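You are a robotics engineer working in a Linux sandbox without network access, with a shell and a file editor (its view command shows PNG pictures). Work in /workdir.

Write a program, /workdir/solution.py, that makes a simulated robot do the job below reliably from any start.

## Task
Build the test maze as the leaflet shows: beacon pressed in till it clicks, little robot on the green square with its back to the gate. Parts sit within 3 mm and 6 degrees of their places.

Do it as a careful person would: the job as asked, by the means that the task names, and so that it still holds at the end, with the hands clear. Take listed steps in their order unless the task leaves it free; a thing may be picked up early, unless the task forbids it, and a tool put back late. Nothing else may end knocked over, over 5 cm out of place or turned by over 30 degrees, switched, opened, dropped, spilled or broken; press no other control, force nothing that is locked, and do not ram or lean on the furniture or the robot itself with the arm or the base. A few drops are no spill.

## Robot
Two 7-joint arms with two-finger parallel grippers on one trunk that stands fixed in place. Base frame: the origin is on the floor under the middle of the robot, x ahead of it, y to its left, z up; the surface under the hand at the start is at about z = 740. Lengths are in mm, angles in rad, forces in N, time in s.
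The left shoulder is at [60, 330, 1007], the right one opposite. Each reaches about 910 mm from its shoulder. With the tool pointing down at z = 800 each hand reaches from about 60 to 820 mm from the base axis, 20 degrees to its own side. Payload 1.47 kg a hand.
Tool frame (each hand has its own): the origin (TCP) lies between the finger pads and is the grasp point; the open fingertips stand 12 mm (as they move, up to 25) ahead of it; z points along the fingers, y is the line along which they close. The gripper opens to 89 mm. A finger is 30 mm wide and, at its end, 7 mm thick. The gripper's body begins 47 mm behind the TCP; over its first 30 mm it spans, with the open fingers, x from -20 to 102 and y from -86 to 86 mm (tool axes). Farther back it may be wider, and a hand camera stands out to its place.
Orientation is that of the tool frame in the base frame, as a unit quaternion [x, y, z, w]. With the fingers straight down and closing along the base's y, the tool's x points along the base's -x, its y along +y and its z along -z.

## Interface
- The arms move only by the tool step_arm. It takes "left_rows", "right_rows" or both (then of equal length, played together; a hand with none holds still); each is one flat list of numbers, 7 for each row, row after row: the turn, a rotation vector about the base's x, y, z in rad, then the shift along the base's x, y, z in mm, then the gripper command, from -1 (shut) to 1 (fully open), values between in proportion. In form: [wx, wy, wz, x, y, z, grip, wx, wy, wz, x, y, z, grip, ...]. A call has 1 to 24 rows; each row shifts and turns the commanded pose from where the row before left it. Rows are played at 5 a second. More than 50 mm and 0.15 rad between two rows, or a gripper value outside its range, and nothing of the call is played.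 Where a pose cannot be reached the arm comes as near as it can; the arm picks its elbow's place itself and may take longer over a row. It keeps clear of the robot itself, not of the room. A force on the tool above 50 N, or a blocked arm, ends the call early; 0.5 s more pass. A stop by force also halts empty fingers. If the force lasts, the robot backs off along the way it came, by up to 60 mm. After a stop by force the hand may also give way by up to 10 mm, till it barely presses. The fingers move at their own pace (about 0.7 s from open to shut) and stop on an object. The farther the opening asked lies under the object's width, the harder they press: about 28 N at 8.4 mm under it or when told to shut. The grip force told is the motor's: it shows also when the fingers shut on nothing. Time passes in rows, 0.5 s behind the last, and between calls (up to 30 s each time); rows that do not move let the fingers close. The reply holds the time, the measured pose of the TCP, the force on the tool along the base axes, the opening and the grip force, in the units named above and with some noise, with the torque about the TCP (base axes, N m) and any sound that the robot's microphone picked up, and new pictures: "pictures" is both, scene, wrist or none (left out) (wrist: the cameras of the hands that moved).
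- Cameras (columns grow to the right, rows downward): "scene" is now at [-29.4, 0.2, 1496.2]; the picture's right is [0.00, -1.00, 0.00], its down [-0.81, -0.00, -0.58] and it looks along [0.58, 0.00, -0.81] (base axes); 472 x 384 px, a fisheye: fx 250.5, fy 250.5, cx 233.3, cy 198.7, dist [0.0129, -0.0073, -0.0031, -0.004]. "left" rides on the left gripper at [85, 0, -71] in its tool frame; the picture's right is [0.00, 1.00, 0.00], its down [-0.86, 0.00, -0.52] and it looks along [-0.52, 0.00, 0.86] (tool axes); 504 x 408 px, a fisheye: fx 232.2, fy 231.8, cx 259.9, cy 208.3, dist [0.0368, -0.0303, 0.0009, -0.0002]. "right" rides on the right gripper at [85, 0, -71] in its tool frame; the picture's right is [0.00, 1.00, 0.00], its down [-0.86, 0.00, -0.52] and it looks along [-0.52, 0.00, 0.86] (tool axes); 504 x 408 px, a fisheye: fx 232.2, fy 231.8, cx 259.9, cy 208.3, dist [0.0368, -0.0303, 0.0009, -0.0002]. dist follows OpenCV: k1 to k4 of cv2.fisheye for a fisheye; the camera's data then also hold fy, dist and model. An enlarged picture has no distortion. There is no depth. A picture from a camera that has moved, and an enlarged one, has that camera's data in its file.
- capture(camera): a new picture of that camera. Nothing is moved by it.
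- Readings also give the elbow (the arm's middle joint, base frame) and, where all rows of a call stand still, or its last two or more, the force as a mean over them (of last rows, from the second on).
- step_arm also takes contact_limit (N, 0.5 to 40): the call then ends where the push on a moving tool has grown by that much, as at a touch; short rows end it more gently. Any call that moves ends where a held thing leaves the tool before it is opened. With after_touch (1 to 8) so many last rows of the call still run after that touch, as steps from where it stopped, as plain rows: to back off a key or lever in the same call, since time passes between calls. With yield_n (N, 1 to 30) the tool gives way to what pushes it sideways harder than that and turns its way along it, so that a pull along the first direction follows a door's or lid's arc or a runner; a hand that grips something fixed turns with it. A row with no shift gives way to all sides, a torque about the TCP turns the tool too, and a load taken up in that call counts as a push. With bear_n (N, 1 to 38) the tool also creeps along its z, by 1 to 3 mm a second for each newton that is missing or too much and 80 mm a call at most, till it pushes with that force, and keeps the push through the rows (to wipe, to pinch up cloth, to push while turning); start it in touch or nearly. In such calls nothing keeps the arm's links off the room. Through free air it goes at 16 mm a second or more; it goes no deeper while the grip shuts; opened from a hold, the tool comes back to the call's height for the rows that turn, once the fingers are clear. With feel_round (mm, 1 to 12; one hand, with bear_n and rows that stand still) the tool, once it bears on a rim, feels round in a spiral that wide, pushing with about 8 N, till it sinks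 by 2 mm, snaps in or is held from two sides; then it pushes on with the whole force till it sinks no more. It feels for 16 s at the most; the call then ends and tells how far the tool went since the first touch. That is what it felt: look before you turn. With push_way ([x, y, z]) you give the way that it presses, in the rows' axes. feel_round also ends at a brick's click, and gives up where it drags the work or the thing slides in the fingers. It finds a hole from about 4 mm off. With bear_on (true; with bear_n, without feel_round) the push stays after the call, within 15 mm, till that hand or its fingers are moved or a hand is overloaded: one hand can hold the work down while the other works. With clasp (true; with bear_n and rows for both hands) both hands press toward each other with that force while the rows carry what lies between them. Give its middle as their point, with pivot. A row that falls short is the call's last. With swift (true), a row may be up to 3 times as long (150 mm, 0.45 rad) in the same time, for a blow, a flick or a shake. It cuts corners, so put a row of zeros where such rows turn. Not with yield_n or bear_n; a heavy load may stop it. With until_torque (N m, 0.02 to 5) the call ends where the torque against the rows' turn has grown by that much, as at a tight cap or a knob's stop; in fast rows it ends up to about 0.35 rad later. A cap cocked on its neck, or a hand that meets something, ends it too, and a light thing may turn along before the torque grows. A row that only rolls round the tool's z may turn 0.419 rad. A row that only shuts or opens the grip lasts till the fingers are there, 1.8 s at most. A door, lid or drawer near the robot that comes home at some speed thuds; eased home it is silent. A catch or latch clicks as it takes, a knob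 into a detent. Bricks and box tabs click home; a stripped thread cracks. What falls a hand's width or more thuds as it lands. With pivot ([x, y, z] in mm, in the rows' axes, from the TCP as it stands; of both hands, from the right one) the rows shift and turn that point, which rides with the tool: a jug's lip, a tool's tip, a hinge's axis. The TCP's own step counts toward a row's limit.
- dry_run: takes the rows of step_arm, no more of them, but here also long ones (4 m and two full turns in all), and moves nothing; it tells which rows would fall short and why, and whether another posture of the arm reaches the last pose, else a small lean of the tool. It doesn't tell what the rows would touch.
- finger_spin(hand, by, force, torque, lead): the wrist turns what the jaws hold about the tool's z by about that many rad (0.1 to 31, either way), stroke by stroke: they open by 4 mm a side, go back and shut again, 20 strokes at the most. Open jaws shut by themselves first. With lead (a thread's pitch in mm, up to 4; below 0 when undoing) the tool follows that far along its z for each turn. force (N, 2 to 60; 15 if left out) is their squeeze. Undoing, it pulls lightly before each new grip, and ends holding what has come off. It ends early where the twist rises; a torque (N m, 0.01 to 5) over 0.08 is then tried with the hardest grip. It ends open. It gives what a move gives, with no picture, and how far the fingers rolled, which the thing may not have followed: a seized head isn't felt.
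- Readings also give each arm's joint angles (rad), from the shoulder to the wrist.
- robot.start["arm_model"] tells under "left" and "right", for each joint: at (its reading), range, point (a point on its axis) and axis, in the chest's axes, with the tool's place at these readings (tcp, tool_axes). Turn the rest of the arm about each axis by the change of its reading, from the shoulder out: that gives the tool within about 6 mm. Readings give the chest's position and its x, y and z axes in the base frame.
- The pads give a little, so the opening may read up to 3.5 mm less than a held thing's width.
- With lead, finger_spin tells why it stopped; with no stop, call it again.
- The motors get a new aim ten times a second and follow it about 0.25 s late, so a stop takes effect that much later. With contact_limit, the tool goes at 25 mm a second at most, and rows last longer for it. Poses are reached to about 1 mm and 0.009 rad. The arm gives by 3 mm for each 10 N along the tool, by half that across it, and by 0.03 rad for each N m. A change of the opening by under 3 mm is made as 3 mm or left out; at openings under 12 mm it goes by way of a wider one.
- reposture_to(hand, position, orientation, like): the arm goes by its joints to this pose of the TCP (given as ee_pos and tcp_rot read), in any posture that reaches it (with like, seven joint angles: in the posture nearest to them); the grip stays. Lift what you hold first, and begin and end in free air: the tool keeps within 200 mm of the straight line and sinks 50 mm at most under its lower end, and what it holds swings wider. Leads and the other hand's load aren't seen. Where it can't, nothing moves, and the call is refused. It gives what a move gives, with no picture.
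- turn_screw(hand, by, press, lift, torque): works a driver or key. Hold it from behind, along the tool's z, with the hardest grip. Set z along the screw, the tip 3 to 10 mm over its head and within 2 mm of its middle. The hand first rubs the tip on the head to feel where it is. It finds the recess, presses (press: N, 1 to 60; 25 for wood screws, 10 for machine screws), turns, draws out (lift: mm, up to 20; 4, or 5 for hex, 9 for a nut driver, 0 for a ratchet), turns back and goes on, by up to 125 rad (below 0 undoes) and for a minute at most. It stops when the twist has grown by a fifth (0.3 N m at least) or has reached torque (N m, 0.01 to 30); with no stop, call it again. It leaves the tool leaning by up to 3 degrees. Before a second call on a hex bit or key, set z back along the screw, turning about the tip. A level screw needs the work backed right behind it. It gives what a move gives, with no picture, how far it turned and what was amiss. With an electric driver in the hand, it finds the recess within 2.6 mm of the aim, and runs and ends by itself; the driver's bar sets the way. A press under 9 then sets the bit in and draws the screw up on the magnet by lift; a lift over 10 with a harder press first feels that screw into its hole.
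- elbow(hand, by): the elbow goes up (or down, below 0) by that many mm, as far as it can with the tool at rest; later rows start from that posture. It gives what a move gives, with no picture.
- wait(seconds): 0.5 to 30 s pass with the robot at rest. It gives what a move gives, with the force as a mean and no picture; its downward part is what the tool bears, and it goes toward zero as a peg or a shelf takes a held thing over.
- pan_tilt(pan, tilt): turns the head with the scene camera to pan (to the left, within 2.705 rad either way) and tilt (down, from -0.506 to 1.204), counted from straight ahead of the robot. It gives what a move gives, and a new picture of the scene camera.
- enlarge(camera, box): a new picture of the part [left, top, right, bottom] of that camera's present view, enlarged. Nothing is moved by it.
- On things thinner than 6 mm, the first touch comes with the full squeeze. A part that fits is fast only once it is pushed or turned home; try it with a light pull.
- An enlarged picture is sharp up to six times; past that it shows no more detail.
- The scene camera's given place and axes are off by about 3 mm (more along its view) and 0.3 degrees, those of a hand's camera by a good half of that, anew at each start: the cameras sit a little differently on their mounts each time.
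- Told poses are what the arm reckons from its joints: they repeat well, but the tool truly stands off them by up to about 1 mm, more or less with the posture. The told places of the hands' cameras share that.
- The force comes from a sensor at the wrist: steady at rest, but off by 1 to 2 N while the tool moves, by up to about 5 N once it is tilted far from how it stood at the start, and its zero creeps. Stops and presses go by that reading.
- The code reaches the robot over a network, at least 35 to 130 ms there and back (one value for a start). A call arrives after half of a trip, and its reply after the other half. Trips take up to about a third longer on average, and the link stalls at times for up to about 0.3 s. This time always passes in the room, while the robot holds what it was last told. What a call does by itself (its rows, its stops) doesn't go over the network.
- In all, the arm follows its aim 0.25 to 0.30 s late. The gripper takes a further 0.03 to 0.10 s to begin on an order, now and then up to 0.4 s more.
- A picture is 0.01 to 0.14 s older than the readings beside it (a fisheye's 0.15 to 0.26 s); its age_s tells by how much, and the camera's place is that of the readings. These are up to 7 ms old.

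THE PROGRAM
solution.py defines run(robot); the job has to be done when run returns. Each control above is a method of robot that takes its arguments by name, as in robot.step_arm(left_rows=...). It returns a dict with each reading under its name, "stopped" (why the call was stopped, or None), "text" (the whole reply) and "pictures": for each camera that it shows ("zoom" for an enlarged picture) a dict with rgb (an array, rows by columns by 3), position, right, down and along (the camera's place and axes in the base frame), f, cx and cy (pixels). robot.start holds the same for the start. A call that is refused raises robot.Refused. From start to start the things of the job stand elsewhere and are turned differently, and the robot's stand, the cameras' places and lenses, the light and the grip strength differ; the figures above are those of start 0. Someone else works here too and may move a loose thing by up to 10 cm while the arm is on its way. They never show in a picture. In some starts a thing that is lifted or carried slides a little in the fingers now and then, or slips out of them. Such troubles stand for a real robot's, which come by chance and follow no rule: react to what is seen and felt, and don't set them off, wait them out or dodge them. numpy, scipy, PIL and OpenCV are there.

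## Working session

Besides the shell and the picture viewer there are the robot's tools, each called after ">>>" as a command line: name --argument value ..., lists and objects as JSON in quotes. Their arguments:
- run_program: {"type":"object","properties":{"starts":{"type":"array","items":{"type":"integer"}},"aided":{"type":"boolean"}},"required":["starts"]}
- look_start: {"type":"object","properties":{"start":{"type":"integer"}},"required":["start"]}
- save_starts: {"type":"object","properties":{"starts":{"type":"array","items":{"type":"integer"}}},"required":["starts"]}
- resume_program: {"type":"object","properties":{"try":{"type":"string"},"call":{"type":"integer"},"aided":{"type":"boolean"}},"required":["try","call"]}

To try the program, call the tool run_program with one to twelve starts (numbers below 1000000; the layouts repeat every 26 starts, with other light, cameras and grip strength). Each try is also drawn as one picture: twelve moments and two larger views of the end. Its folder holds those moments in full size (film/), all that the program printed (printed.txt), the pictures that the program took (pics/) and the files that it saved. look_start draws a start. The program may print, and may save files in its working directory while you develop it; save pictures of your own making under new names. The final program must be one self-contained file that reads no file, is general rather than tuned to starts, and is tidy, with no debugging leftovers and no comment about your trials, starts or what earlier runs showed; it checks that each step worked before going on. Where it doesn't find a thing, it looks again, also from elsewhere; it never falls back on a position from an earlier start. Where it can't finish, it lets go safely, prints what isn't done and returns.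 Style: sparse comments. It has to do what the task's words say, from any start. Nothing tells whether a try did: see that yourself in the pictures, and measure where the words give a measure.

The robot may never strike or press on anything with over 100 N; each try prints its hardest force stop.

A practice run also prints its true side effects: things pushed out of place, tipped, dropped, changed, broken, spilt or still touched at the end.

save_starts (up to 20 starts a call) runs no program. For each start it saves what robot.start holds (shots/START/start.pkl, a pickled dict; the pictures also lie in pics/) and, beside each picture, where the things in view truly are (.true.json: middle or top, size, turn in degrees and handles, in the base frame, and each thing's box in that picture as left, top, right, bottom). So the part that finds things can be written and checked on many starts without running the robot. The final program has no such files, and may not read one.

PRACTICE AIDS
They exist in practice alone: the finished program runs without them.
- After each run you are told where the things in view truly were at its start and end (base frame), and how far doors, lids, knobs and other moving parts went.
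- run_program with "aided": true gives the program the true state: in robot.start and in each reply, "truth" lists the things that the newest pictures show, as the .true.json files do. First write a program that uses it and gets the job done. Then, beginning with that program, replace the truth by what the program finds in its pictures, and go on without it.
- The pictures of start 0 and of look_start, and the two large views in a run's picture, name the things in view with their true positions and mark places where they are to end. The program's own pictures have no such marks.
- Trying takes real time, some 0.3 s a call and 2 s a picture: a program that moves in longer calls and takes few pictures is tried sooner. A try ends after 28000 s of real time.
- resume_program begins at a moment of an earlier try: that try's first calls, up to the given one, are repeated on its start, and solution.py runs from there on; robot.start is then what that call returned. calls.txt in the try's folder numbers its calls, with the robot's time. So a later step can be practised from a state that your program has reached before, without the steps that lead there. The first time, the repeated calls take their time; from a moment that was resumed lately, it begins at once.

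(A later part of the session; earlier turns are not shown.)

```bash
cd /workdir && sed -n 305,375p src/70_job.py; cat dev/flip.py; cat dev/lib.py; cat dev/debug.py dev/wrap.py
```

```text
        return None

    def take(self, part, move):
        """Looks at a part from close by and takes it. Says whether it was where the move has it."""
        rig, hand, planned = self.rig, move.hand, part.pose
        part.misses.append(move.tool_at(planned))
        self.travel(hand, self.planner.hover(hand, move.tool_at(planned), FULL_OPEN))
        part.misses.pop()
        rig.grip(hand, FULL_OPEN)
        for radius in (120, part.shape.radius + 15):
            self.inspect(hand, part.middle, radius)
            part = self.find_again(move.kind, planned)
            if part is None:
                return False
            log('  seen', (part.pose - planned)[:3, 3], np.degrees(difference(part.pose, planned)[1]), '%.2f' % part.quality)
            tool, others = move.tool_at(part.pose), self.scene.things(part)
            (gap,), (cost,) = self.planner.room(tool[None], move.width, others, WIDE_GAPS if move.swing else OPEN_GAPS)
            if not np.isfinite(cost + self.planner.table_cost(tool[None], move.width)[0]):
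                return False
            if radius > 100:
                self.come_near(hand, tool)
        try:
            rig.grip(hand, move.width + 2 * gap)
            short = self.descend(hand, tool, 5, 4)
            if short > 3:
                raise Trouble(f'the fingers met something at the {part}')
            if short > 0.1:
                rig.shift(hand, way_up(tool))
            offset = (inverse(tool) @ rig.tool(hand))[:3, 3]
            rig.grip(hand, max(move.width - 10, 0))
            log('  grip', rig.width(hand), rig.force(hand))
            if not move.width - 4 < rig.width(hand) < move.width + 2:
                raise Trouble(f'the grasp of the {part} failed')
        except Trouble:
            part.misses.append(tool)
            rig.grip(hand, move.width + 2 * gap)
            raise
        self.doubt |= self.scene.on_board(part)
        self.scene.parts.remove(part)
        self.load = move
        move.grasp = move.grasp @ frame(offset * (1, 0, 1))
        self.rise(hand, 6)
        return True

    def come_near(self, hand, tool):
        """Lowers the open hand toward a pose as far as it stays well clear of everything."""
        boxes, halves = hand_boxes(FULL_OPEN)
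        swept = [np.concatenate(pair) for pair in zip((boxes, halves), boxes_of((span(16), span(45), (-50, 25))))]
        up = way_up(tool)
        poses = shifted(tool, up * np.arange(10, (self.rig.aims[hand] - tool)[2, 3], 5)[:, None] / up[2])
        free = clearance(poses[:, None] @ swept[0], swept[1], self.scene.things(), 10, 110 * up) > 7
        if free.any() and self.descend(hand, poses[free.argmax()]) > 1:
            raise Trouble('the hand met something')

    def let_go(self):
        """Opens the fingers as far as there is room, and rises. Gives the part as it was left."""
        move, part, rig = self.load, self.held()[0], self.rig
        (gap,), _ = self.planner.room(rig.tool(move.hand)[None], move.width, self.scene.things(), RELEASE_GAPS)
        self.load = None
        # The fingers spring as they open, so at the gate the hand first leans away from the little robot.
        at_gate = move.kind == 'gate' and move.goal is not None
        if at_gate:
            rig.shift(move.hand, -3 * self.scene.board.pose[:3, 0], pace=1.5)
        rig.grip(move.hand, move.width + 2 * max(gap, RELEASE_GAPS[-1][0]))
        if at_gate:
            rig.shift(move.hand, 2.2 * self.scene.board.pose[:3, 0], pace=1.5)
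        log('  release', gap, rig.width(move.hand))
        self.scene.parts.append(part)
        self.rise(move.hand, 8)
        rig.open(move.hand)
        return part
exec(open('/workdir/dev/lib.py').read())
OVER=frame(HEIGHT*Z)@turn(X,180)
def old(pose,view):
    poses=np.array([pose,pose@OVER])
    corners = apply(poses, combinations((-36.3, 36.3), (-2, 0, 2), (33.2, 33.8)))
    g=colour_maps(sample(view.image, view.project(corners)))[..., GREEN].mean(1)
    return g[0]-g[1]
def new(pose,view,others,slack=0.3):
    shape=SHAPES['gate']; poses=np.array([pose,pose@OVER]); votes=[]; ns=[]
    tips=combinations((-36.5,-36,36,36.5),(-1.7,0,1.7),(32.8,33.5,34.2))
    for a,b in (poses,poses[::-1]):
        points=apply(a,tips)
        beyond=apply(inverse(b),points+80*unit(points-view.eye))
        ok=~blocked(beyond,apply(inverse(b),view.eye[None])[0],shape.planes,slack*view.grain(points[0])/0.3*1.0)&view.shows(points,2)
        ok&=~blocked(points,view.eye,box_planes(*boxes_in(others+view.hand)),0)
        g=colour_maps(sample(view.image,view.project(points)[None]))[0,:,GREEN]
        votes.append(((g-0.4)*ok).mean()); ns.append(ok.mean())
    return votes[0]-votes[1],ns
if __name__=='__main__':
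  for run in sys.argv[1:]:
    K=Kept(run); n=0
    for k,it in enumerate(K.items,1):
        if it['name']!='inspect': continue
        th=K.things(k)
        for t in th:
            if t.kind=='gate' and t.goal is None:
                v=K.view(k)
                if not v.shows(t.middle[None],10)[0] or unit(v.eye-t.middle)[2]<.3: continue
                p=t.pose if t.pose[:3,2]@(0.3,0.31,1)>0 else t.pose@OVER
                vote,ns=new(p,v,[o for o in th if o is not t]); ot=[o for o in th if o is not t]; v2=square_tongues(p,p@OVER,v,ot)-square_tongues(p@OVER,p,v,ot)
                n+=1
                if n<22 and max(ns)>0: print(run[-8:],k,t.middle.round(),p[:3,2],'grain %.2f face %.2f old %5.2f new %5.2f'%(v.grain(t.middle),abs(unit(v.eye-t.middle)@p[:3,1]),old(p,v),vote),np.round(ns,2),'rel %5.2f'%v2)
import glob,sys,json,pickle,time,os
sys.path.insert(0,'/workdir/dev')
exec(''.join(open(f).read() for f in sorted(glob.glob('/workdir/src/*.py'))))
from mont import mont
np.set_printoptions(precision=2,suppress=True,linewidth=170)
def loadpic(f):
    d=json.load(open(f[:-4]+'.json'))
    d={k:(np.array(v) if isinstance(v,list) else v) for k,v in d.items()}
    d['rgb']=cv2.imread(f)[:,:,::-1].copy()
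    return d
def asview(p,gain=(1.12,1,0.95)):
    R=Rotation.from_matrix(np.array([p['right'],p['down'],p['along']]).T).as_matrix()
    return View((p['rgb']/255*np.array(gain)).astype(np.float32),frame(p['position'],R),p['f'],(p['cx'],p['cy']))
def draw(view,things,k=1,gamma=0.8,others=(),col=(0,255,0)):
    im=np.clip(view.image**gamma*255,0,255).astype(np.uint8)[:,:,::-1]
    im=cv2.resize(im,None,fx=k,fy=k,interpolation=cv2.INTER_CUBIC if k>1 else cv2.INTER_AREA).copy()
    for t in things:
        e=t.shape.edges[outline(t.shape.edges,apply(inverse(t.pose),view.eye[None]))[0]]
        e=e[in_sight(t.shape,t.pose,e[:,:3],view,others)]
        for u,v in (view.project(apply(t.pose,e[:,:3]))+0.5)*k-0.5:
            cv2.circle(im,(int(round(u*8)),int(round(v*8))),8 if k>=1.5 else 4,col,-1,cv2.LINE_AA,3)
    return im
def truthpose(t):
    kind={'maze post':'post','maze wall':'wall','green gate':'gate','little robot':'robot'}.get(t['name'],t['name'])
    return kind,np.array(t['centre']),t['yaw'],t['tilt']
class Replay:
    """Plays a logged run back; raises StopIteration-like error at divergence."""
    class Refused(Exception): pass
    class Diverged(BaseException): pass
    def __init__(s,d,strict=True):
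        s.d=d; s.log=pickle.load(open(d+'/log.pkl','rb')); s.i=0; s.strict=strict
        nums=sorted({int(os.path.basename(f).split('_')[0]) for f in glob.glob(d+'/pics/*.png')})
        s.num=dict(zip([i for i,l in enumerate(s.log) if isinstance(l[2],dict) and l[2]['pictures']],nums))
        s.start=s.reply(0)
    def reply(s,i):
        r=s.log[i][2]
        if isinstance(r,str): raise s.Refused(r)
        r=dict(r); r['pictures']={c:dict(p,rgb=cv2.imread(f'{s.d}/pics/{s.num[i]:03d}_{c}.png')[:,:,::-1].copy()) for c,p in r['pictures'].items()}
        return r
    def __getattr__(s,name):
        def f(**kw):
            s.i+=1
            if s.i>=len(s.log) or s.log[s.i][0]!=name: raise s.Diverged(f'call {s.i}: {name}')
            return s.reply(s.i)
        return f
def truth_of(layout):
    out={}
    for f in glob.glob(f'/workdir/shots/{layout}/pics/*.true.json'):
        d=json.load(open(f)); d=d if isinstance(d,list) else d.get('things',d)
        for t in d: out[(t['name'],tuple(t['centre']))]=t
    return list(out.values())
def survey_views(d):
    R=Replay(d); rig=Rig(R); out={'scene':[],'left':[],'right':[]}; done=set()
    while R.i+1<len(R.log):
        name,kw,_=R.log[R.i+1]
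        if name=='enlarge':
            cam=kw['camera']
            if cam in HANDS and cam not in done: rig.calibrate(cam); done.add(cam); continue
            out[cam].append(rig.look(cam,np.zeros((1,3))))
        elif name=='pan_tilt': rig.aim_head(0,0)
        else: rig.call(name,**kw)
    s=int(d.split('start')[1])%26
    ph=[t for t in truth_of(s) if 'holder' in t['name']][0]; c=ph['centre']
    B=frame((c[0]+15,c[1]-300,755) if ph['name']=='post holder' else (c[0],c[1]+300,755))
    return out,B,s
SURVEYS=['/workdir/runs/010_start0']+sorted(glob.glob('/workdir/runs/011_*'))
def stored(s):
    L,B=pickle.load(open(f'/workdir/dev/sv{s}.pkl','rb')); ms=[]
    for im,pose,f,c,valid,hands in L:
        m=View(im.astype(np.float32),pose,f,c,valid.astype(np.float32)); m.hand=[Hand(h,88.8) for h in hands]; ms.append(m)
    return ms,B
PAL=np.array([(200,200,200),(0,0,255),(0,200,0),(0,255,255),(0,128,255),(255,80,0),(30,70,120)],np.float32)
def classes(v):
    e=np.maximum(v.evidence()[...,:DARK],0); return np.clip(e@PAL,0,255).astype(np.uint8)
class Kept:
    def __init__(s,d):
        s.d=d if d.startswith('/') else glob.glob('/workdir/runs/'+d+'*')[0]; s.items=pickle.load(open(s.d+'/kept.pkl','rb')); s.R=Replay(s.d)
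    def view(s,k,j=0):
        tag,pose,f,c=s.items[k-1]['views'][j]; call,cam,gain,tool,width=tag
        v=View(s.R.reply(call)['pictures']['zoom']['rgb']*(gain/np.float32(255)),pose,f,c)
        v.hand=[Hand(tool,width)] if tool is not None else []; v.tool=tool; v.width=width
        return v
    def things(s,k,key='world'):
        out=[]
        for kind,pose,goal in s.items[k-1][key] or []:
            t=Thing(kind,pose); t.goal=goal; t.quality=.7; out.append(t)
        return out
    def scene(s,k):
        th=s.things(k); sc=Scene(th[0]); sc.fixtures=[t for t in th if t.kind not in PARTS]; sc.parts=[t for t in th if t.kind in PARTS]
        return sc
def bgr(v,g=0.8): return np.clip(v.image**g*255,0,255).astype(np.uint8)[:,:,::-1].copy()
def log(*a): pass
def keep(*a,**k): pass
def replay_survey(d):
    """The five survey mosaics of a run, with the job."""
    global keep
    got=[]
    def keep(name,views,*a,**k): got.append(views)
    job=Job(Replay('/workdir/runs/'+d)); job.survey(job.find_board()); return job,got[0]


np.set_printoptions(precision=2, suppress=True, linewidth=200)
KEPT = []
MOST_SETBACKS = 8
import builtins
def log(*a):
    with open('debug.txt', 'a') as f: builtins.print(*a, file=f)
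def print(*a):
    import sys, traceback
    e = sys.exc_info()[1]
    if e is not None and not isinstance(e, Trouble): log('EXC', traceback.format_exc()); a = ('EXC',) + a
    log('!!', *a); builtins.print(*a)
_look = Rig.look
def _tagged(self, camera, points):
    view = _look(self, camera, points)
    view.tag = (CALLS[0], camera, self.gains[camera].copy(), self.tool(camera) if camera in HANDS else None, self.width(camera) if camera in HANDS else None)
    return view
Rig.look = _tagged
CALLS = [0]
def keep(name, views, scene=None, extra=(), before=(), world=None, draw=True, **more):
    things = (scene.things() if scene else []) + list(extra)
    flat = lambda ts: [(t.kind, t.pose, t.goal) for t in ts]
    KEPT.append(dict(name=name, views=[(getattr(v, 'tag', None), v.pose, v.focal, v.centre) for v in views], extra=flat(extra), before=flat(before),
                     world=flat((world or scene).things()) if (world or scene) else None, call=CALLS[0], **more))
    if not draw: return
    for j, view in enumerate(views):
        im = np.clip(view.image ** 0.7 * 255, 0, 255).astype(np.uint8)[:, :, ::-1].copy()
        for t in things:
            e = t.shape.edges[outline(t.shape.edges, apply(inverse(t.pose), view.eye[None]))[0]]
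            e = e[in_sight(t.shape, t.pose, e[:, :3], view, [o for o in things if o is not t])]
            for u, v in view.project(apply(t.pose, e[:, :3])):
                cv2.circle(im, (int(round(u * 8)), int(round(v * 8))), 6, (0, 255, 0), -1, cv2.LINE_AA, 3)
        cv2.imwrite('k%03d_%s%s.jpg' % (len(KEPT), name, j or ''), im)
    log('   [k%03d %s c%d]' % (len(KEPT), name, CALLS[0]))


_run = run
def run(robot):
    import pickle, time
    calls = []
    class Logged:
        start = robot.start
        Refused = robot.Refused
        def __getattr__(self, name):
            def f(**kw):
                CALLS[0] = len(calls)
                try:
                    r = getattr(robot, name)(**kw)
                except robot.Refused as e:
                    calls.append((name, kw, str(e))); raise
                calls.append((name, kw, slim(r)))
                for line in r['text'].split('\n'):
                    if name != 'enlarge' and 'every row' not in line and not line.startswith(('clock', 'left', 'right', 'chest', 'head')) and 'as was asked' not in line:
                        log('      >>', line[:150])
                return r
            return f
    def slim(r):
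        r = dict(r)
        r['pictures'] = {c: {k: v for k, v in p.items() if k != 'rgb'} for c, p in (r.get('pictures') or {}).items()}
        return r
    calls.append(('start', {}, slim(robot.start)))
    t = time.time(); c = time.process_time()
    try:
        _run(Logged())
    except Exception:
        import traceback; log(traceback.format_exc()); print(traceback.format_exc()[-350:])
    finally:
        pickle.dump(calls, open('log.pkl', 'wb'))
        pickle.dump(KEPT, open('kept.pkl', 'wb'))
        print('real %.0f cpu %.0f calls %d clock %.0f' % (time.time() - t, time.process_time() - c, len(calls), [l[2] for l in calls if isinstance(l[2], dict) and 'clock' in l[2]][-1]['clock']))
```

```bash
cd /workdir && cat src/60_plan.py
```

```text
# ---------------------------------------------------------------- choosing grasps and places

# Where the pads can take a part: a frame whose y is the closing line, the width, the half sizes, a cost,
# and the angle by which the part swings round as the fingers shut.
Face = collections.namedtuple('Face', 'frame width halves cost swing', defaults=(0, 0))
WALL_FACES = [Face(frame((0, 0, 18)), 10, (33, 18)), Face(frame((0, 0, 18)) @ turn(X, 90), 36, (33, 5), 0.3),
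              Face(frame((0, 0, 19)) @ turn(Z, 90), 74, (2, 16), 0.8)]
WALL_FACES += [Face(frame((0, 0, 18)), 10, (8, 18), abs(a) / 10, a) for a in (-50, -35, -20, 20, 35, 50)]
FACES = {
    'post': [Face(frame((0, 0, 18)) @ turn(Z, a), 16, (8, 18)) for a in (0, 90)]
    + [Face(frame((0, 0, 13)) @ turn(X, 90), 46, (3.5, 3.5), 1.5)],
    'wall': WALL_FACES,
    'gate': WALL_FACES,
    'beacon': [Face(frame((0, 0, 23.5)) @ turn(Z, a), 24, (1, 23)) for a in range(0, 180, 30)]
    + [Face(frame((0, 0, 26.2)) @ turn(X, 90), 72, (2, 2), 3)],
    'robot': [Face(frame((-6.7, 0, 37)), 24, (14, 14)), Face(frame((-6.7, 0, 31)) @ turn(Z, 90), 30, (11, 20), 0.2)],
}
LYING = {'post': [turn(Y, 90)], 'wall': [turn(X, 90), turn(X, -90)], 'gate': [turn(X, 90), turn(X, -90)],
         'beacon': [turn(Y, 90)], 'robot': []}
STANDING = {kind: [np.eye(4)] * (kind != 'beacon') for kind in PARTS}
TRUNK = Thing('trunk', np.eye(4), plain_shape(((-200, 110), span(200), (0, 1560)), PLAIN, 500))
GOOD_MOVE, EXTRA_MOVE, CLEAR_HEIGHT = 7.0, 3.0, 105.0
# How far each finger may stand off a part, what that costs, and the least room that it must leave.
OPEN_GAPS = ((8, 0, 1), (5, 0.4, 1), (3, 1.5, 1))
WIDE_GAPS = ((36, 0, 1),)
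RELEASE_GAPS = ((5, 0, 1), (3, 0.3, 1), (1.3, 0.8, 0))


class Batch:
    """Arrays of equal length that are filtered together."""

    def __init__(self, **arrays):
        self.__dict__.update(arrays)

    def __getitem__(self, index):
        return Batch(**{name: array[index] for name, array in vars(self).items()})

    def __len__(self):
        return len(self.cost)

    def feasible(self):
        return self[np.isfinite(self.cost)]

    def thinned(self, count):
        """A sample that favours the cheap ones."""
        return self[np.argsort(self.cost - 3 * np.log(RNG.random(len(self))) * RNG.random(len(self)))[:count]]

    def best_of(self, groups):
        order = np.argsort(self.cost)
        return self[order[np.sort(np.unique(groups[order], return_index=True)[1])]]

    @staticmethod
    def joined(batches):
        return Batch(**{name: np.concatenate([getattr(b, name) for b in batches]) for name in vars(batches[0])})


def unless(fine, cost):
    return np.where(fine, cost, np.inf)


def way_up(tools):
    """The steepest direction in the plane of the pads."""
    return unit(Z - tools[..., 2:3, 1] * tools[..., :3, 1])


def face_grasps(kind, pose, index):
    """Tool poses that take a part by one pair of faces, with a cost for how weakly they hold it."""
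    local, width, halves, penalty, _ = FACES[kind][index]
    face = pose @ local
    grid = combinations(*(np.linspace(-h, h, max(2, round(h / 1.3) + 1)) for h in halves))
    heights = (2, 3.5, 5.5, 8, 11, 14, 18, 22, 26, 30, 35, 40, 46)
    batches = []
    for sign, tilt in itertools.product((1, -1), range(-50, 76, 5)):
        up = way_up(face)
        across = np.cross(up, sign * face[:3, 1])
        R = np.array([across, sign * face[:3, 1], -up]).T @ spin(1, np.radians(tilt))
        points = grid @ face[:3, [0, 2]].T
        low = ((apply(pose, SHAPES[kind].corners) - face[:3, 3]) @ up).min() + 15 * abs(R[:, 0] @ up)
        reach = np.ceil((abs(points @ across).max() + 8) / 4) * 4
        tips = combinations(np.arange(-reach, reach + 1, 4), heights) @ [across, up] + low * up
        x, z = ((points @ R[:, k]) - (tips @ R[:, k])[:, None] for k in (0, 2))
        depth = np.minimum(15 - abs(x), np.minimum(-z, 34 + z))
        keep = depth.max(1) > 3.5
        tips, depth = tips[keep], depth[keep]
        shares = (depth > 0) / (depth > 0).sum(1, keepdims=True)
        middles = shares @ points
        spread = np.sqrt(np.maximum(shares @ (points ** 2).sum(1) - (middles ** 2).sum(1), 0))
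        cost = (penalty + 1.5 * ramp(depth.max(1), 13, 3) ** 2 + 2 * ramp(spread, 9, 2) ** 2 + 0.04 * norm(middles)
                + 0.5 * (tilt / 60) ** 2 + 3 * face[2, 1] ** 2)
        tools, family = frame(face[:3, 3] + tips - fingertip(width) * R[:, 2], R), 1000 * index + 200 * sign + tilt
        batches.append(Batch(tool=tools, cost=cost, width=np.full(len(cost), width), family=np.full(len(cost), family)))
    return Batch.joined(batches)


class Trouble(Exception):
    """A step didn't work; the job goes on from what can be seen."""


class Move:
    """One hand takes a part with a grasp (the tool's pose in the part's frame) and sets it down at a target."""

    def __init__(self, kind, hand, pick, target, cost):
        self.kind, self.hand, self.target, self.cost, self.goal = kind, hand, target, cost, None
        self.grasp, self.width, self.swing = pick.grasp, pick.width, pick.swing

    def tool_at(self, pose):
        return pose @ turn(Z, self.swing) @ self.grasp


class Planner:
    def __init__(self, arms, scene, parked):
        self.arms, self.scene = arms, scene
        self.idle, self.taken = {}, []
        for hand, other in zip(HANDS, HANDS[::-1]):
            centres, radii = arms[other].spheres(parked[other])
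            extents = [[span(0.8 * r, c) for c in centre] for centre, r in zip(centres, radii)]
            extents.append([span(h, c) for c, h in zip(arms[other].tool(parked[other])[:3, 3] + 70 * Z, (95, 105, 95))])
            self.idle[hand] = Thing('arm', np.eye(4), Shape([block(*extents[0], PLAIN)], extents, 100))

    def arm_clearance(self, hand, joints, others):
        centres, radii = self.arms[hand].spheres(joints)
        gaps = np.minimum(distance(centres, others + [TRUNK, self.idle[hand]]), centres[..., 2] - self.scene.table)
        return (gaps - radii).min(-1)

    def reach(self, hand, tools, others, lift=CLEAR_HEIGHT):
        """A posture for each tool pose from which the hand can rise, and its cost."""
        if not len(tools):
            return np.zeros((0, 7)), np.zeros(0)
        joints, cost = self.arms[hand].postures(tools)
        gaps = self.arm_clearance(hand, joints, others)
        cost = unless(gaps > 5, 0.6 * cost + 2 * ramp(gaps, 35, 5) ** 2)
        fine = np.isfinite(cost)
        if lift and fine.any():
            lifted = shifted(tools[fine], lift * way_up(tools[fine]))
            cost[fine] += unless(self.arms[hand].follow(joints[fine], lifted, 3)[1], 0)
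        return joints, cost

    def table_cost(self, tools, width):
        boxes, halves = hand_boxes(width)
        gaps = bottoms(tools[:, None] @ boxes, halves) - self.scene.table
        pads, body = gaps[:, :4].min(1), gaps[:, 4:].min(1)
        return unless((pads > 1) & (body > 3), 0.3 * ramp(pads, 5, 1) + 2 * ramp(body, 12, 3) ** 2)

    def room(self, tools, width, others, gaps):
        """For each tool pose the best gap to leave beside the part, and the cost of the room there and above."""
        best, cost, todo = np.zeros(len(tools)), np.full(len(tools), np.inf), np.arange(len(tools))
        for gap, penalty, least in gaps:
            todo = todo[cost[todo] > penalty]
            boxes, halves = hand_boxes(width, gap)
            free = clearance(tools[todo, None] @ boxes, halves, others, 8.0, 110 * way_up(tools[todo]))
            trial = unless(free > least, penalty + 5 * ramp(free, 8, 0) ** 2)
            better = trial < cost[todo]
            best[todo[better]], cost[todo[better]] = gap, trial[better]
            todo = todo[free > gaps[-1][0] - gap - 1]
        return best, cost

    def picks(self, part, others, askew=False):
        """The grasps that can take a part where it is, with their costs; square ones if there are any."""
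        kind, batches = part.kind, []
        askew_too = askew and abs(part.pose[2, 2]) > 0.95
        usable = [(i, face) for i, face in enumerate(FACES[kind])
                  if abs((part.pose @ face.frame)[2, 1]) < 0.75 and (askew_too or not face.swing)]
        for index, face in usable:
            pose, width = part.pose @ turn(Z, face.swing), face.width
            batch = face_grasps(kind, pose, index)
            batch.cost += self.table_cost(batch.tool, width)
            batch = batch.feasible().thinned(8000 // len(usable))
            palm = boxes_of((span(16), span(width / 2), (-60, fingertip(width) - 42)))
            boxes, halves = map(np.concatenate, zip(hand_boxes(width + 3), palm))
            body = Thing(kind, nearest_twin(kind, pose, pose @ face.frame))
            can_swing = not face.swing or part_clearance(kind, shifted(pose, 4 * Z)[None], others)[0] > 2
            batch = batch[(clearance(batch.tool[:, None] @ boxes, halves, [body], 2.0) > 1) & can_swing]
            batch.cost += self.room(batch.tool, width, others, WIDE_GAPS if face.swing else OPEN_GAPS)[1]
            batch.grasp, batch.swing = inverse(pose) @ batch.tool, np.full(len(batch), face.swing)
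            batches.append(batch.feasible())
        picks = Batch.joined(batches)
        picks.cost += 2.5 * ramp(-picks.tool[:, 2, 0], 0.2, 0.75)
        for missed in part.misses:
            picks.cost += 3 * (norm(difference(picks.tool, missed)[1]) < 0.4) if len(picks) else 0
        picks.cost += 4 * (part_clearance(part.kind, shifted(part.pose, 6 * Z)[None], others, sweep=80 * Z) < -2.5)
        cells = np.c_[picks.family, np.round(picks.tool[:, :3, 3] / 25)]
        _, leaders, cell = np.unique(cells, axis=0, return_index=True, return_inverse=True)
        picks.ease = np.stack([self.reach(hand, picks.tool[leaders], others)[1][cell.ravel()] for hand in HANDS], 1)
        picks = picks[np.isfinite(picks.ease).any(1)]
        return picks if len(picks) or askew else self.picks(part, others, True)

    def moves(self, kind, picks, targets, others, final=False, held=False):
        """The best move to each target that has one, cheapest first."""
        i, t = np.nonzero(targets[:, 2, :3] @ picks.grasp[:, :3, 2].T < -0.22)[::-1]
        pairs = Batch(pick=i, target=t, cost=picks.cost[i] + picks.ease[i].min(1)).thinned(60000)
        tools, widths = targets[pairs.target] @ picks.grasp[pairs.pick], picks.width[pairs.pick]
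        pairs.cost += 0.5 * (np.arccos(-tools[:, 2, 2].clip(-1, 1)) / 1.05) ** 2 + 3 * tools[:, 2, 1] ** 2
        if final:
            pairs.cost += unless(widths < 31, 2 * ramp(tools[:, 2, 0], 0.3, 0.9))
        for width in np.unique(widths):
            pairs.cost[widths == width] += self.table_cost(tools[widths == width], width)
        pairs = pairs.feasible().thinned(5000)
        tools, widths = targets[pairs.target] @ picks.grasp[pairs.pick], picks.width[pairs.pick]
        for width in np.unique(widths):
            pairs.cost[widths == width] += self.room(tools[widths == width], width, others, RELEASE_GAPS)[1]
        pairs = pairs.feasible()
        pairs = pairs.best_of(picks.family[pairs.pick] * len(targets) + pairs.target)[:1200]
        options = []
        for k in range(len(HANDS)):
            option = pairs[np.isfinite(picks.ease[pairs.pick, k])]
            if not held:
                option.cost += self.reach(HANDS[k], picks.tool[option.pick], others)[1] - picks.ease[option.pick].min(1)
            option.cost += self.reach(HANDS[k], targets[option.target] @ picks.grasp[option.pick], others)[1]
            option.hand = np.full(len(option), k)
            options.append(option.feasible())
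        best = Batch.joined(options)
        best = best.best_of(best.target)
        return [Move(kind, HANDS[k], picks[i], targets[t], cost)
                for k, i, t, cost in zip(best.hand, best.pick, best.target, best.cost)]

    def spots(self, kind, rests, others):
        """Resting poses in open places on the table."""
        grid = combinations(np.arange(350, 720, 25), np.arange(-450, 451, 25), [self.scene.table + 8])
        free = distance(grid, others)
        cost = unless(free > 48, 3 * ramp(free, 120, 48) ** 2 + norm((grid[:, :2] - (420, 0)) * (1, 0.6)) / 200)
        for spot in self.taken:
            cost[norm(grid - spot) < 90] = np.inf
        chosen = []
        while np.isfinite(cost).any() and len(chosen) < 6:
            chosen.append(grid[cost.argmin()])
            cost[norm(grid - chosen[-1]) < 130] = np.inf
        poses = [frame(spot) @ turn(Z, yaw) @ rest @ frame(-SHAPES[kind].middle)
                 for spot in chosen for rest in rests for yaw in np.arange(0, 360, 30) + RNG.uniform(0, 30)]
        poses = [shifted(pose, (self.scene.table - lowest(kind, pose)) * Z) for pose in poses]
        return np.array(poses).reshape(-1, 4, 4)

    def set_asides(self, kind, picks, others, rests):
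        return self.moves(kind, picks, self.spots(kind, rests, others), others)

    def unloading(self, load, pose, others):
        """A move that sets a held part down in the open: at rest if it can, else as it hangs."""
        picks = Batch(grasp=load.grasp[None], width=np.array([load.width]), family=np.zeros(1, int), cost=np.zeros(1),
                      swing=np.zeros(1), ease=unless(np.array([HANDS]) == load.hand, 0))
        for rests in (STANDING[load.kind] + LYING[load.kind], [frame(R=pose[:3, :3])]):
            for move in self.moves(load.kind, picks, self.spots(load.kind, rests, others), others, held=True):
                return move
        raise Trouble(f'there is no place for the {load.kind}')

    def route(self, part, place, others, stops=2):
        """The cheapest series of moves found that brings a part to its place, and its cost."""
        kind, picks = part.kind, self.picks(part, others)
        targets = twins(kind, place)[::15 if kind == 'beacon' else 1]
        best = self.moves(kind, picks, targets, others, final=True)[:1]
        cost = best[0].cost if best else np.inf
        for rests, further in ((STANDING, 0), (LYING, 0), (LYING, 1))[:3 if stops > 1 else stops]:
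            if cost < GOOD_MOVE or (further and cost < 3 * GOOD_MOVE):
                break
            found = 0
            for move in self.set_asides(kind, picks, others, rests[kind])[:12]:
                if move.cost + EXTRA_MOVE + 1 > cost or found > 1:
                    break
                rest, rest_cost = self.route(Thing(kind, move.target), place, others, further)
                found += bool(rest)
                if move.cost + EXTRA_MOVE + rest_cost < cost:
                    best, cost = [move] + rest, move.cost + EXTRA_MOVE + rest_cost
        return best, cost

    def clear_level(self, loaded):
        """The height to keep above: a load goes just over the tallest part, an empty hand where it sees well."""
        tops = [apply(thing.pose, thing.shape.corners)[:, 2].max() for thing in self.scene.parts + [self.scene.board]]
        return max(max(tops) + 20, self.scene.table + CLEAR_HEIGHT * (not loaded))

    def hover(self, hand, tool, width, load=None):
        """The posture above a tool pose, with the hand and its load clear of all that is low."""
        boxes, halves = hand_boxes(width)
        low = bottoms(tool @ boxes, halves).min()
        if load:
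            low = min(low, lowest(load.kind, tool @ inverse(load.grasp)))
        up, arm = way_up(tool), self.arms[hand]
        above = shifted(tool, up * max(20, self.clear_level(load) - low) / up[2])
        joints, cost = arm.postures(np.array([tool, above]))
        followed, fine = arm.follow(joints[:1], above[None])
        if not np.isfinite(cost[0]) or not (fine[0] or np.isfinite(cost[1])):
            raise Trouble('a pose is out of reach')
        return followed[0] if fine[0] else joints[1]

    def tracks(self, hand, start, end, final, body, others):
        """Low, short series of tool poses from one posture toward another, from which `final` can be reached."""
        arm, shares = self.arms[hand], np.linspace(0, 1, 24)[:, None]
        curved = arm.tool(start + shares * (end - start))
        shift, twist = difference(curved[-1], curved[0])
        line, turning = curved[0, :3, 3] + shares * shift, rotation(shares * twist) @ curved[0, :3, :3]
        obstacles = others + [TRUNK, self.idle[hand]]
        for tools in (frame(line, turning), frame(line, curved[:, :3, :3]), curved):
            low = bottoms(tools[:, None] @ body[0], body[1]).min(1)
            tools[:, 2, 3] += np.linspace(low[0], low[-1], len(low)) - low
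            joints, fine = [start], clearance(tools[:, None] @ body[0], body[1], obstacles).min() > 6
            for tool in [*tools[1:], final] if fine else []:
                (posture,), (reached,) = arm.follow(joints[-1][None], tool[None], 3)
                joints.append(posture)
                fine &= reached
            if fine and self.arm_clearance(hand, np.array(joints), others).min() > 3:
                yield tools

    def passable(self, hand, starts, ends, body, others):
        """The room round the arm and a body in the tool's frame along straight joint motions; the tool's track."""
        shares = np.linspace(0, 1, 25)[:, None]
        joints = starts[:, None] * (1 - shares) + ends[:, None] * shares
        tools = self.arms[hand].tool(joints)
        boxes = tools.reshape(-1, 1, 4, 4) @ body[0]
        gaps = np.minimum(clearance(boxes, body[1], others + [TRUNK, self.idle[hand]], 20.0),
                          bottoms(boxes, body[1]).min(1) - self.scene.table - 60).reshape(len(starts), -1)
        gaps = np.minimum(gaps, self.arm_clearance(hand, joints, others))
        return gaps, tools[..., :3, 3]

    def path(self, hand, start, end, body, others, direct=True):
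        """Postures to pass through on the way from one to another."""
        arm = self.arms[hand]
        vias = (start + end) / 2 + RNG.standard_normal((400, 7)) * RNG.uniform(0.05, 0.7, (400, 1))
        vias = vias[np.argsort(norm(vias - start) + norm(vias - end))]
        vias = np.vstack([(start + end) / 2, vias[arm.margin(vias) > 0.2]])[0 if direct else 1:]
        for some in np.split(vias, [1, 20, 80, 200]):
            legs = [self.passable(hand, np.tile(q, (len(some), 1)), some, body, others) for q in (start, end)]
            fine = np.ones(len(some), bool)
            for gaps, points in legs:
                fine &= (gaps >= np.minimum(18, gaps[:, :1] - 1 + 0.1 * norm(points - points[:, :1]))).all(1)
            if fine.any():
                via = some[fine.argmax()]
                stops = [start, end] if np.allclose(via, (start + end) / 2) else [start, via, end]
                return [q for a, b in zip(stops, stops[1:]) for q in self.pieces(arm, a, b)]
        raise Trouble('the arm has no free way')

    def pieces(self, arm, start, end):
        """A joint motion cut up so that the tool keeps near a straight line in each piece."""
        shares = np.linspace(0, 1, 13)[:, None]
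        points = arm.tool(start + shares * (end - start))[:, :3, 3]
        off = points - (points[0] + shares * (points[-1] - points[0]))
        if norm(off).max() < 130 and points[:, 2].min() > points[[0, -1], 2].min() - 30:
            return [end]
        return self.pieces(arm, start, (start + end) / 2) + self.pieces(arm, (start + end) / 2, end)
```

```bash
cd /workdir && cat src/20_shapes.py
```

```text
# ---------------------------------------------------------------- shapes

GREY, RED, GREEN, YELLOW, ORANGE, BLUE, WOOD, DARK, PLAIN = range(9)
PITCH, SLAB, HEIGHT, PEG = 84.0, 15.0, 36.0, 10.0


class Solid:
    """A convex piece with one colour, and perhaps another on top."""

    def __init__(self, points, colour, top=None):
        self.points = np.array(points, float)
        planes = ConvexHull(self.points).equations
        self.planes = planes[np.unique(planes.round(4) + 0.0, axis=0, return_index=True)[1]]
        on = abs(self.planes[:, :3] @ self.points.T + self.planes[:, 3:]) < 1e-4
        self.faces, self.edges = [], []
        for plane, mask in zip(self.planes, on):
            normal, corners = plane[:3], self.points[mask]
            spokes = corners - corners.mean(0)
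            order = np.argsort(np.arctan2(np.cross(spokes[0], spokes) @ normal, spokes @ spokes[0]))
            self.faces.append((corners[order], normal, top if top is not None and normal[2] > 0.99 else colour))
        for i, j in itertools.combinations(range(len(on)), 2):
            ends = self.points[on[i] & on[j]]
            if len(ends) >= 2:
                along = ends @ np.cross(self.planes[i, :3], self.planes[j, :3])
                self.edges.append((ends[[along.argmin(), along.argmax()]], self.planes[i, :3], self.planes[j, :3]))


def ring(x, y, z):
    return [(a, b, z) for a in x for b in y]


def block(x, y, z, colour, top=None):
    return Solid(ring(x, y, z[0]) + ring(x, y, z[1]), colour, top)


def prism(corners, z, colour):
    return Solid([(x, y, h) for x, y in corners for h in z], colour)


def lathe(profile, colour, T=np.eye(4), sides=36):
    angles = np.arange(sides) * 2 * np.pi / sides
    points = [(r * np.cos(a), r * np.sin(a), z) for r, z in profile for a in angles]
    return Solid(apply(T, np.array(points)), colour)


def span(half, middle=0.0):
    return middle - half, middle + half


def boxes_of(*extents):
    """Boxes, given by their x, y and z ranges, as poses and half sizes."""
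    extents = np.sort(np.array(extents, float), -1)
    return frame(extents.mean(-1)), (extents[..., 1] - extents[..., 0]) / 2


class Shape:
    """Convex solids, sampled along their edges and over their faces, and boxes that bound them."""

    def __init__(self, solids, extents, spacing=2.0):
        self.solids = solids
        self.boxes, self.halves = boxes_of(*extents)
        self.corners = np.vstack([s.points for s in solids])
        self.middle = (self.corners.min(0) + self.corners.max(0)) / 2
        self.radius = norm(self.corners - self.middle).max()
        count = max(len(s.planes) for s in solids)
        self.planes = np.array([s.planes[np.arange(count) % len(s.planes)] for s in solids])
        edges, spots = [], []
        for solid in solids:
            for (a, b), left, right in solid.edges:
                n = max(1, round(norm(b - a) / spacing))
                for t in (np.arange(n) + 0.5) / n:
                    edges.append([*(a + t * (b - a)), *unit(b - a), *left, *right, norm(b - a) / n])
            for corners, normal, colour in solid.faces:
                if colour < DARK:
                    spots += [[*p, *normal, area, colour] for p, area in face_spots(corners, normal, 2 * spacing)]
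        edges, spots = np.array(edges), np.array(spots).reshape(-1, 8)
        self.edges = edges[~self.inside(edges[:, :3] + 0.03 * unit(edges[:, 6:9] + edges[:, 9:12]))]
        self.spots = spots[~self.inside(spots[:, :3] + 0.03 * spots[:, 3:6])]

    def inside(self, points):
        inside = np.zeros(len(points), bool)
        for solid in self.solids:
            inside |= (points @ solid.planes[:, :3].T + solid.planes[:, 3]).max(1) < -0.005
        return inside


def face_spots(corners, normal, spacing):
    sides = np.roll(corners, -1, 0) - corners
    u = unit(sides[norm(sides).argmax()])
    axes = np.array([u, np.cross(normal, u)])
    flat = (corners - corners[0]) @ axes.T
    low, size = flat.min(0), np.ptp(flat, axis=0)
    counts = np.maximum(1, np.round(size / spacing)).astype(int)
    grid = (np.indices(counts).reshape(2, -1).T + 0.5) / counts * size + low
    points = corners[0] + grid @ axes
    keep = (np.cross(sides, points[:, None] - corners) @ normal).min(1) > -1e-6
    return [(p, size.prod() / counts.prod()) for p in points[keep]]


def post_solids(x=0.0, y=0.0, peg=True):
    solids = [block(span(4.5, x), span(4.5, y), (0, 35), GREY, RED)]
    for a, b in itertools.product((-1, 1), repeat=2):
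        wide = (x + 2.4 * a, x + 8 * a), (y + 2.4 * b, y + 8 * b)
        narrow = (x + 3.5 * a, x + 8 * a), (y + 3.5 * b, y + 8 * b)
        solids.append(Solid(ring(*wide, 0) + ring(*wide, 34.8) + ring(*narrow, HEIGHT), GREY))
    if peg:
        solids.append(Solid(ring(span(5), span(5), 0) + ring(span(5), span(5), -8.5)
                            + ring(span(3.5), span(3.5), -PEG), GREY))
    return solids


def wall_shape(side, top):
    solids = [block(span(33.4), span(5), (0, HEIGHT), side, top)]
    for a in (-1, 1):
        solids.append(Solid(ring((33.4 * a, 37 * a), span(2), 34.7) + ring((33.4 * a, 37 * a), span(2), 5.2)
                            + ring((33.4 * a, 34.5 * a), span(1), 1.2), side))
    return Shape(solids, [(span(33.4), span(5), (0, HEIGHT)), (span(37), span(2), (0, HEIGHT))])


def beacon_shape():
    return Shape([lathe([(11.1, 0), (11.9, 0.8), (11.9, 46.6), (11.1, 47.4)], YELLOW),
                  lathe([(9.35, 47.4), (9.35, 55), (7.2, 60), (3.7, 62)], ORANGE, sides=20),
                  lathe([(4.8, 0), (4.8, -7.3), (3, -9.8)], DARK, sides=12)],
                 [(span(12), span(12), (0, 47.5)), (span(9), span(9), (47.5, 62)), (span(5), span(5), (-PEG, 0))])


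def robot_shape():
    plate = [(x, y * s) for x, y in ((-25.5, 16), (13.7, 16), (25.5, 8)) for s in (-1, 1)]
    solids = [block((-21.5, 8.2), span(11.8), (5, 51.2), BLUE), prism(plate, (3.4, 5), BLUE),
              block((-19.7, -8.2), span(4), (51.2, 52), GREY),
              prism([(-8.2, -10.3), (-8.2, 10.3), (6.4, 0)], (51.2, 52), GREY)]
    for s in (-1, 1):
        solids.append(lathe([(11, -2.3), (11, 2.3)], DARK, frame((-8.5, 19.7 * s, 11)) @ turn(X, 90), 16))
        sensor = apply(frame((17.3, 6.6 * s, 0)) @ turn(Z, 22 * s), combinations(span(3.2), span(2.3), (5, 11)))
        solids.append(Solid(sensor, DARK))
    return Shape(solids, [((-21.7, 8.3), span(12), (0, 52)), (span(11, -8.5), span(22.5), (0, 22)),
                          (span(25.5), span(16), (0, 9))])


def node(row, column):
    """A grid point in the board's frame; rows count from the gate's side, columns from the left."""
    return np.array([(row - 1.5) * PITCH, (2 - column) * PITCH, 0])


def slot(a, b):
    return frame((node(*a) + node(*b)) / 2) @ turn(Z, 90 * (a[0] == b[0]))


NODES = list(itertools.product(range(4), range(5)))
HOLES = [n for n in NODES if 0 < n[0] < 3 and 0 < n[1] < 4]
LINKS = [(a, b) for a in NODES for b in ((a[0] + 1, a[1]), (a[0], a[1] + 1)) if b in NODES]
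INNER = [link for link in LINKS if link[0] in HOLES or link[1] in HOLES]
GATEWAY = ((0, 0), (0, 1))
START, SOCKET = node(0.5, 0.5), node(2.5, 0.5)


def board_shape():
    solids = [block(span(144), span(186), (-SLAB, 0), DARK)]
    extents = [(span(144), span(186), (-SLAB, 0))]
    for s in (-1, 1):
        extents += [(span(11), (186 * s, 206 * s), (-SLAB, 3 - SLAB)), (span(5), span(5, 196 * s), (-SLAB, 6 - SLAB))]
        solids.append(block(*extents[-2], PLAIN))
    for n in NODES:
        x, y, _ = node(*n)
        if n in HOLES:
            solids.append(block(span(5.3, x), span(5.3, y), (0, 0.02), DARK))
        else:
            solids += post_solids(x, y, peg=False)
            extents.append((span(8, x), span(8, y), (0, HEIGHT)))
    for a, b in LINKS:
        if (a, b) not in INNER + [GATEWAY]:
            x, y, _ = slot(a, b)[:3, 3]
            halves = (5, 33.4) if a[0] == b[0] else (33.4, 5)
            extents.append((span(halves[0], x), span(halves[1], y), (0, HEIGHT)))
            solids.append(block(*extents[-1], GREY, RED))
    for (x, y, _), half, z, colour in ((START, 31, 0.02, GREEN), (SOCKET, 31, 0.02, YELLOW),
                                       (SOCKET, 15, 0.06, DARK), (SOCKET, 5.3, 0.1, DARK)):
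        solids.append(block(span(half, x), span(half, y), (z - 0.02, z), colour))
    return Shape(solids, extents, spacing=4.0)


def leaflet_shape():
    """A sheet on a wedge; z runs up the sheet. Only its margin has a sure colour, which ends at its edge."""
    shape = Shape([Solid([(x, y, z) for x, z in ((0, 0), (0, 297), (4, -2), (133, 74)) for y in span(210)], GREY)],
                  [((0, 133), span(210), (-3, 297))], spacing=4.0)
    _, y, z, facing = shape.spots[:, :4].T
    sides, foot = shape.spots[(facing < -0.99) & (abs(y) > 202)], shape.spots[(facing < -0.99) & (z < 8)]
    beyond = np.vstack([sides, foot]) * (1, 1, 1, 1, 1, 1, -1, 1)
    beyond[:len(sides), 1] += 8 * np.sign(sides[:, 1])
    beyond[len(sides):, 2] -= 8
    shape.spots = np.vstack([sides, foot, beyond])
    shape.edges = shape.edges[shape.edges[:, 0] < 0.1]
    return shape


def plain_shape(extent, colour, spacing, extents=None):
    return Shape([block(*extent, colour)], extents or [extent], spacing)


SHAPES = {
    'post': Shape(post_solids(), [(span(8), span(8), (0, HEIGHT)), (span(5), span(5), (-PEG, 0))]),
    'wall': wall_shape(GREY, RED),
    'gate': wall_shape(GREEN, GREEN),
    'beacon': beacon_shape(),
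    'robot': robot_shape(),
    'board': board_shape(),
    'post holder': plain_shape((span(100), span(50), (0, 16)), WOOD, 6),
    'wall holder': plain_shape((span(139), span(44), (0, 8)), WOOD, 6,
                               [(span(139), span(44), (0, 8)), (span(133), span(30), (0, 14))]),
    'leaflet': leaflet_shape(),
}
PARTS = {'post': 6, 'wall': 6, 'gate': 1, 'beacon': 1, 'robot': 1}
SYMMETRY = {'post': 4, 'wall': 2, 'gate': 2, 'beacon': 180, 'robot': 1}


def twins(kind, pose):
    """The poses in which a part looks the same."""
    return pose @ turn(Z, np.arange(SYMMETRY[kind]) * 360 / SYMMETRY[kind])


def nearest_twin(kind, pose, other):
    poses = twins(kind, pose)
    return poses[norm(difference(poses, other)[1]).argmin()]


def misfit(kind, pose, place):
    """How far a part is from a place, in mm and in degrees."""
    pose, middle = nearest_twin(kind, pose, place), SHAPES[kind].middle[None]
    return norm(apply(pose, middle) - apply(place, middle))[0], np.degrees(norm(difference(pose, place)[1]))


class Thing:
    def __init__(self, kind, pose, shape=None):
        self.kind, self.pose, self.shape = kind, pose, shape or SHAPES[kind]
        self.goal, self.misses = None, []
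        self.score, self.quality = 0.0, 0.0

    @property
    def middle(self):
        return apply(self.pose, self.shape.middle[None])[0]

    def __str__(self):
        return f'{self.kind} at {self.middle.round().astype(int).tolist()}'


def boxes_in(things):
    if not things:
        return np.zeros((0, 4, 4)), np.zeros((0, 3))
    return (np.concatenate([t.pose @ t.shape.boxes for t in things]),
            np.concatenate([t.shape.halves for t in things]))


def clearance(boxes, halves, others, cap=10.0, sweep=(0, 0, 0)):
    """The gap, up to cap, between each set of boxes and some things, all along a straight sweep."""
    least = np.full(len(boxes), cap)
    if not len(boxes):
        return least
    fixed, sizes = boxes_in(others)
    halves, sweep = np.broadcast_to(halves, boxes.shape[:-2] + (3,)), np.broadcast_to(sweep, (len(boxes), 3))
    extent, fixed_extent = ((abs(b[..., :3, :3]) @ h[..., None])[..., 0] for b, h in ((boxes, halves), (fixed, sizes)))
    low = boxes[..., :3, 3] - extent - cap + np.minimum(sweep, 0)[:, None]
    high = boxes[..., :3, 3] + extent + cap + np.maximum(sweep, 0)[:, None]
    fixed_low, fixed_high = fixed[:, :3, 3] - fixed_extent, fixed[:, :3, 3] + fixed_extent
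    for j in np.flatnonzero(((low.min((0, 1)) < fixed_high) & (high.max((0, 1)) > fixed_low)).all(1)):
        n, k = np.nonzero(((low < fixed_high[j]) & (high > fixed_low[j])).all(2) & (least > -6)[:, None])
        A, way = inverse(fixed[j]) @ boxes[n, k], sweep[n] @ fixed[j, :3, :3]
        gaps = separation(A, halves[n, k], sizes[j], way, np.eye(3))
        close = gaps < cap
        n, k, A, way = n[close], k[close], A[close], way[close]
        own = np.swapaxes(A[:, :3, :3], 1, 2)
        edges = np.concatenate([np.broadcast_to(np.eye(3), own.shape), unit(way)[:, None]], 1)
        axes = np.concatenate([own, np.cross(own[:, :, None], edges[:, None]).reshape(-1, 12, 3)], 1)
        np.minimum.at(least, n, np.maximum(gaps[close], separation(A, halves[n, k], sizes[j], way, axes)))
    return least


def separation(boxes, halves, size, sweep, axes):
    """The widest gap along any of the axes between swept boxes and a box about the origin."""
    usable, axes = norm(axes) > 0.05, unit(axes)
    reach = (abs(axes @ boxes[:, :3, :3]) @ halves[..., None])[..., 0] + abs(axes) @ size
    offset, way = (axes @ boxes[:, :3, 3:])[..., 0], (axes @ sweep[..., None])[..., 0]
    gaps = np.maximum(offset + np.minimum(way, 0), -offset - np.maximum(way, 0)) - reach
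    return np.where(usable, gaps, -1e9).max(1)


def part_clearance(kind, poses, others, **options):
    return clearance(poses[:, None] @ SHAPES[kind].boxes, SHAPES[kind].halves, others, **options)


def distance(points, things):
    """How far each point is from the nearest of some things."""
    least = np.full(points.shape[:-1], 1e4)
    for box, half in zip(*boxes_in(things)):
        least = np.minimum(least, norm(np.maximum(abs((points - box[:3, 3]) @ box[:3, :3]) - half, 0)))
    return least


def bottoms(boxes, halves):
    return boxes[..., 2, 3] - (abs(boxes[..., 2, :3]) * halves).sum(-1)
```

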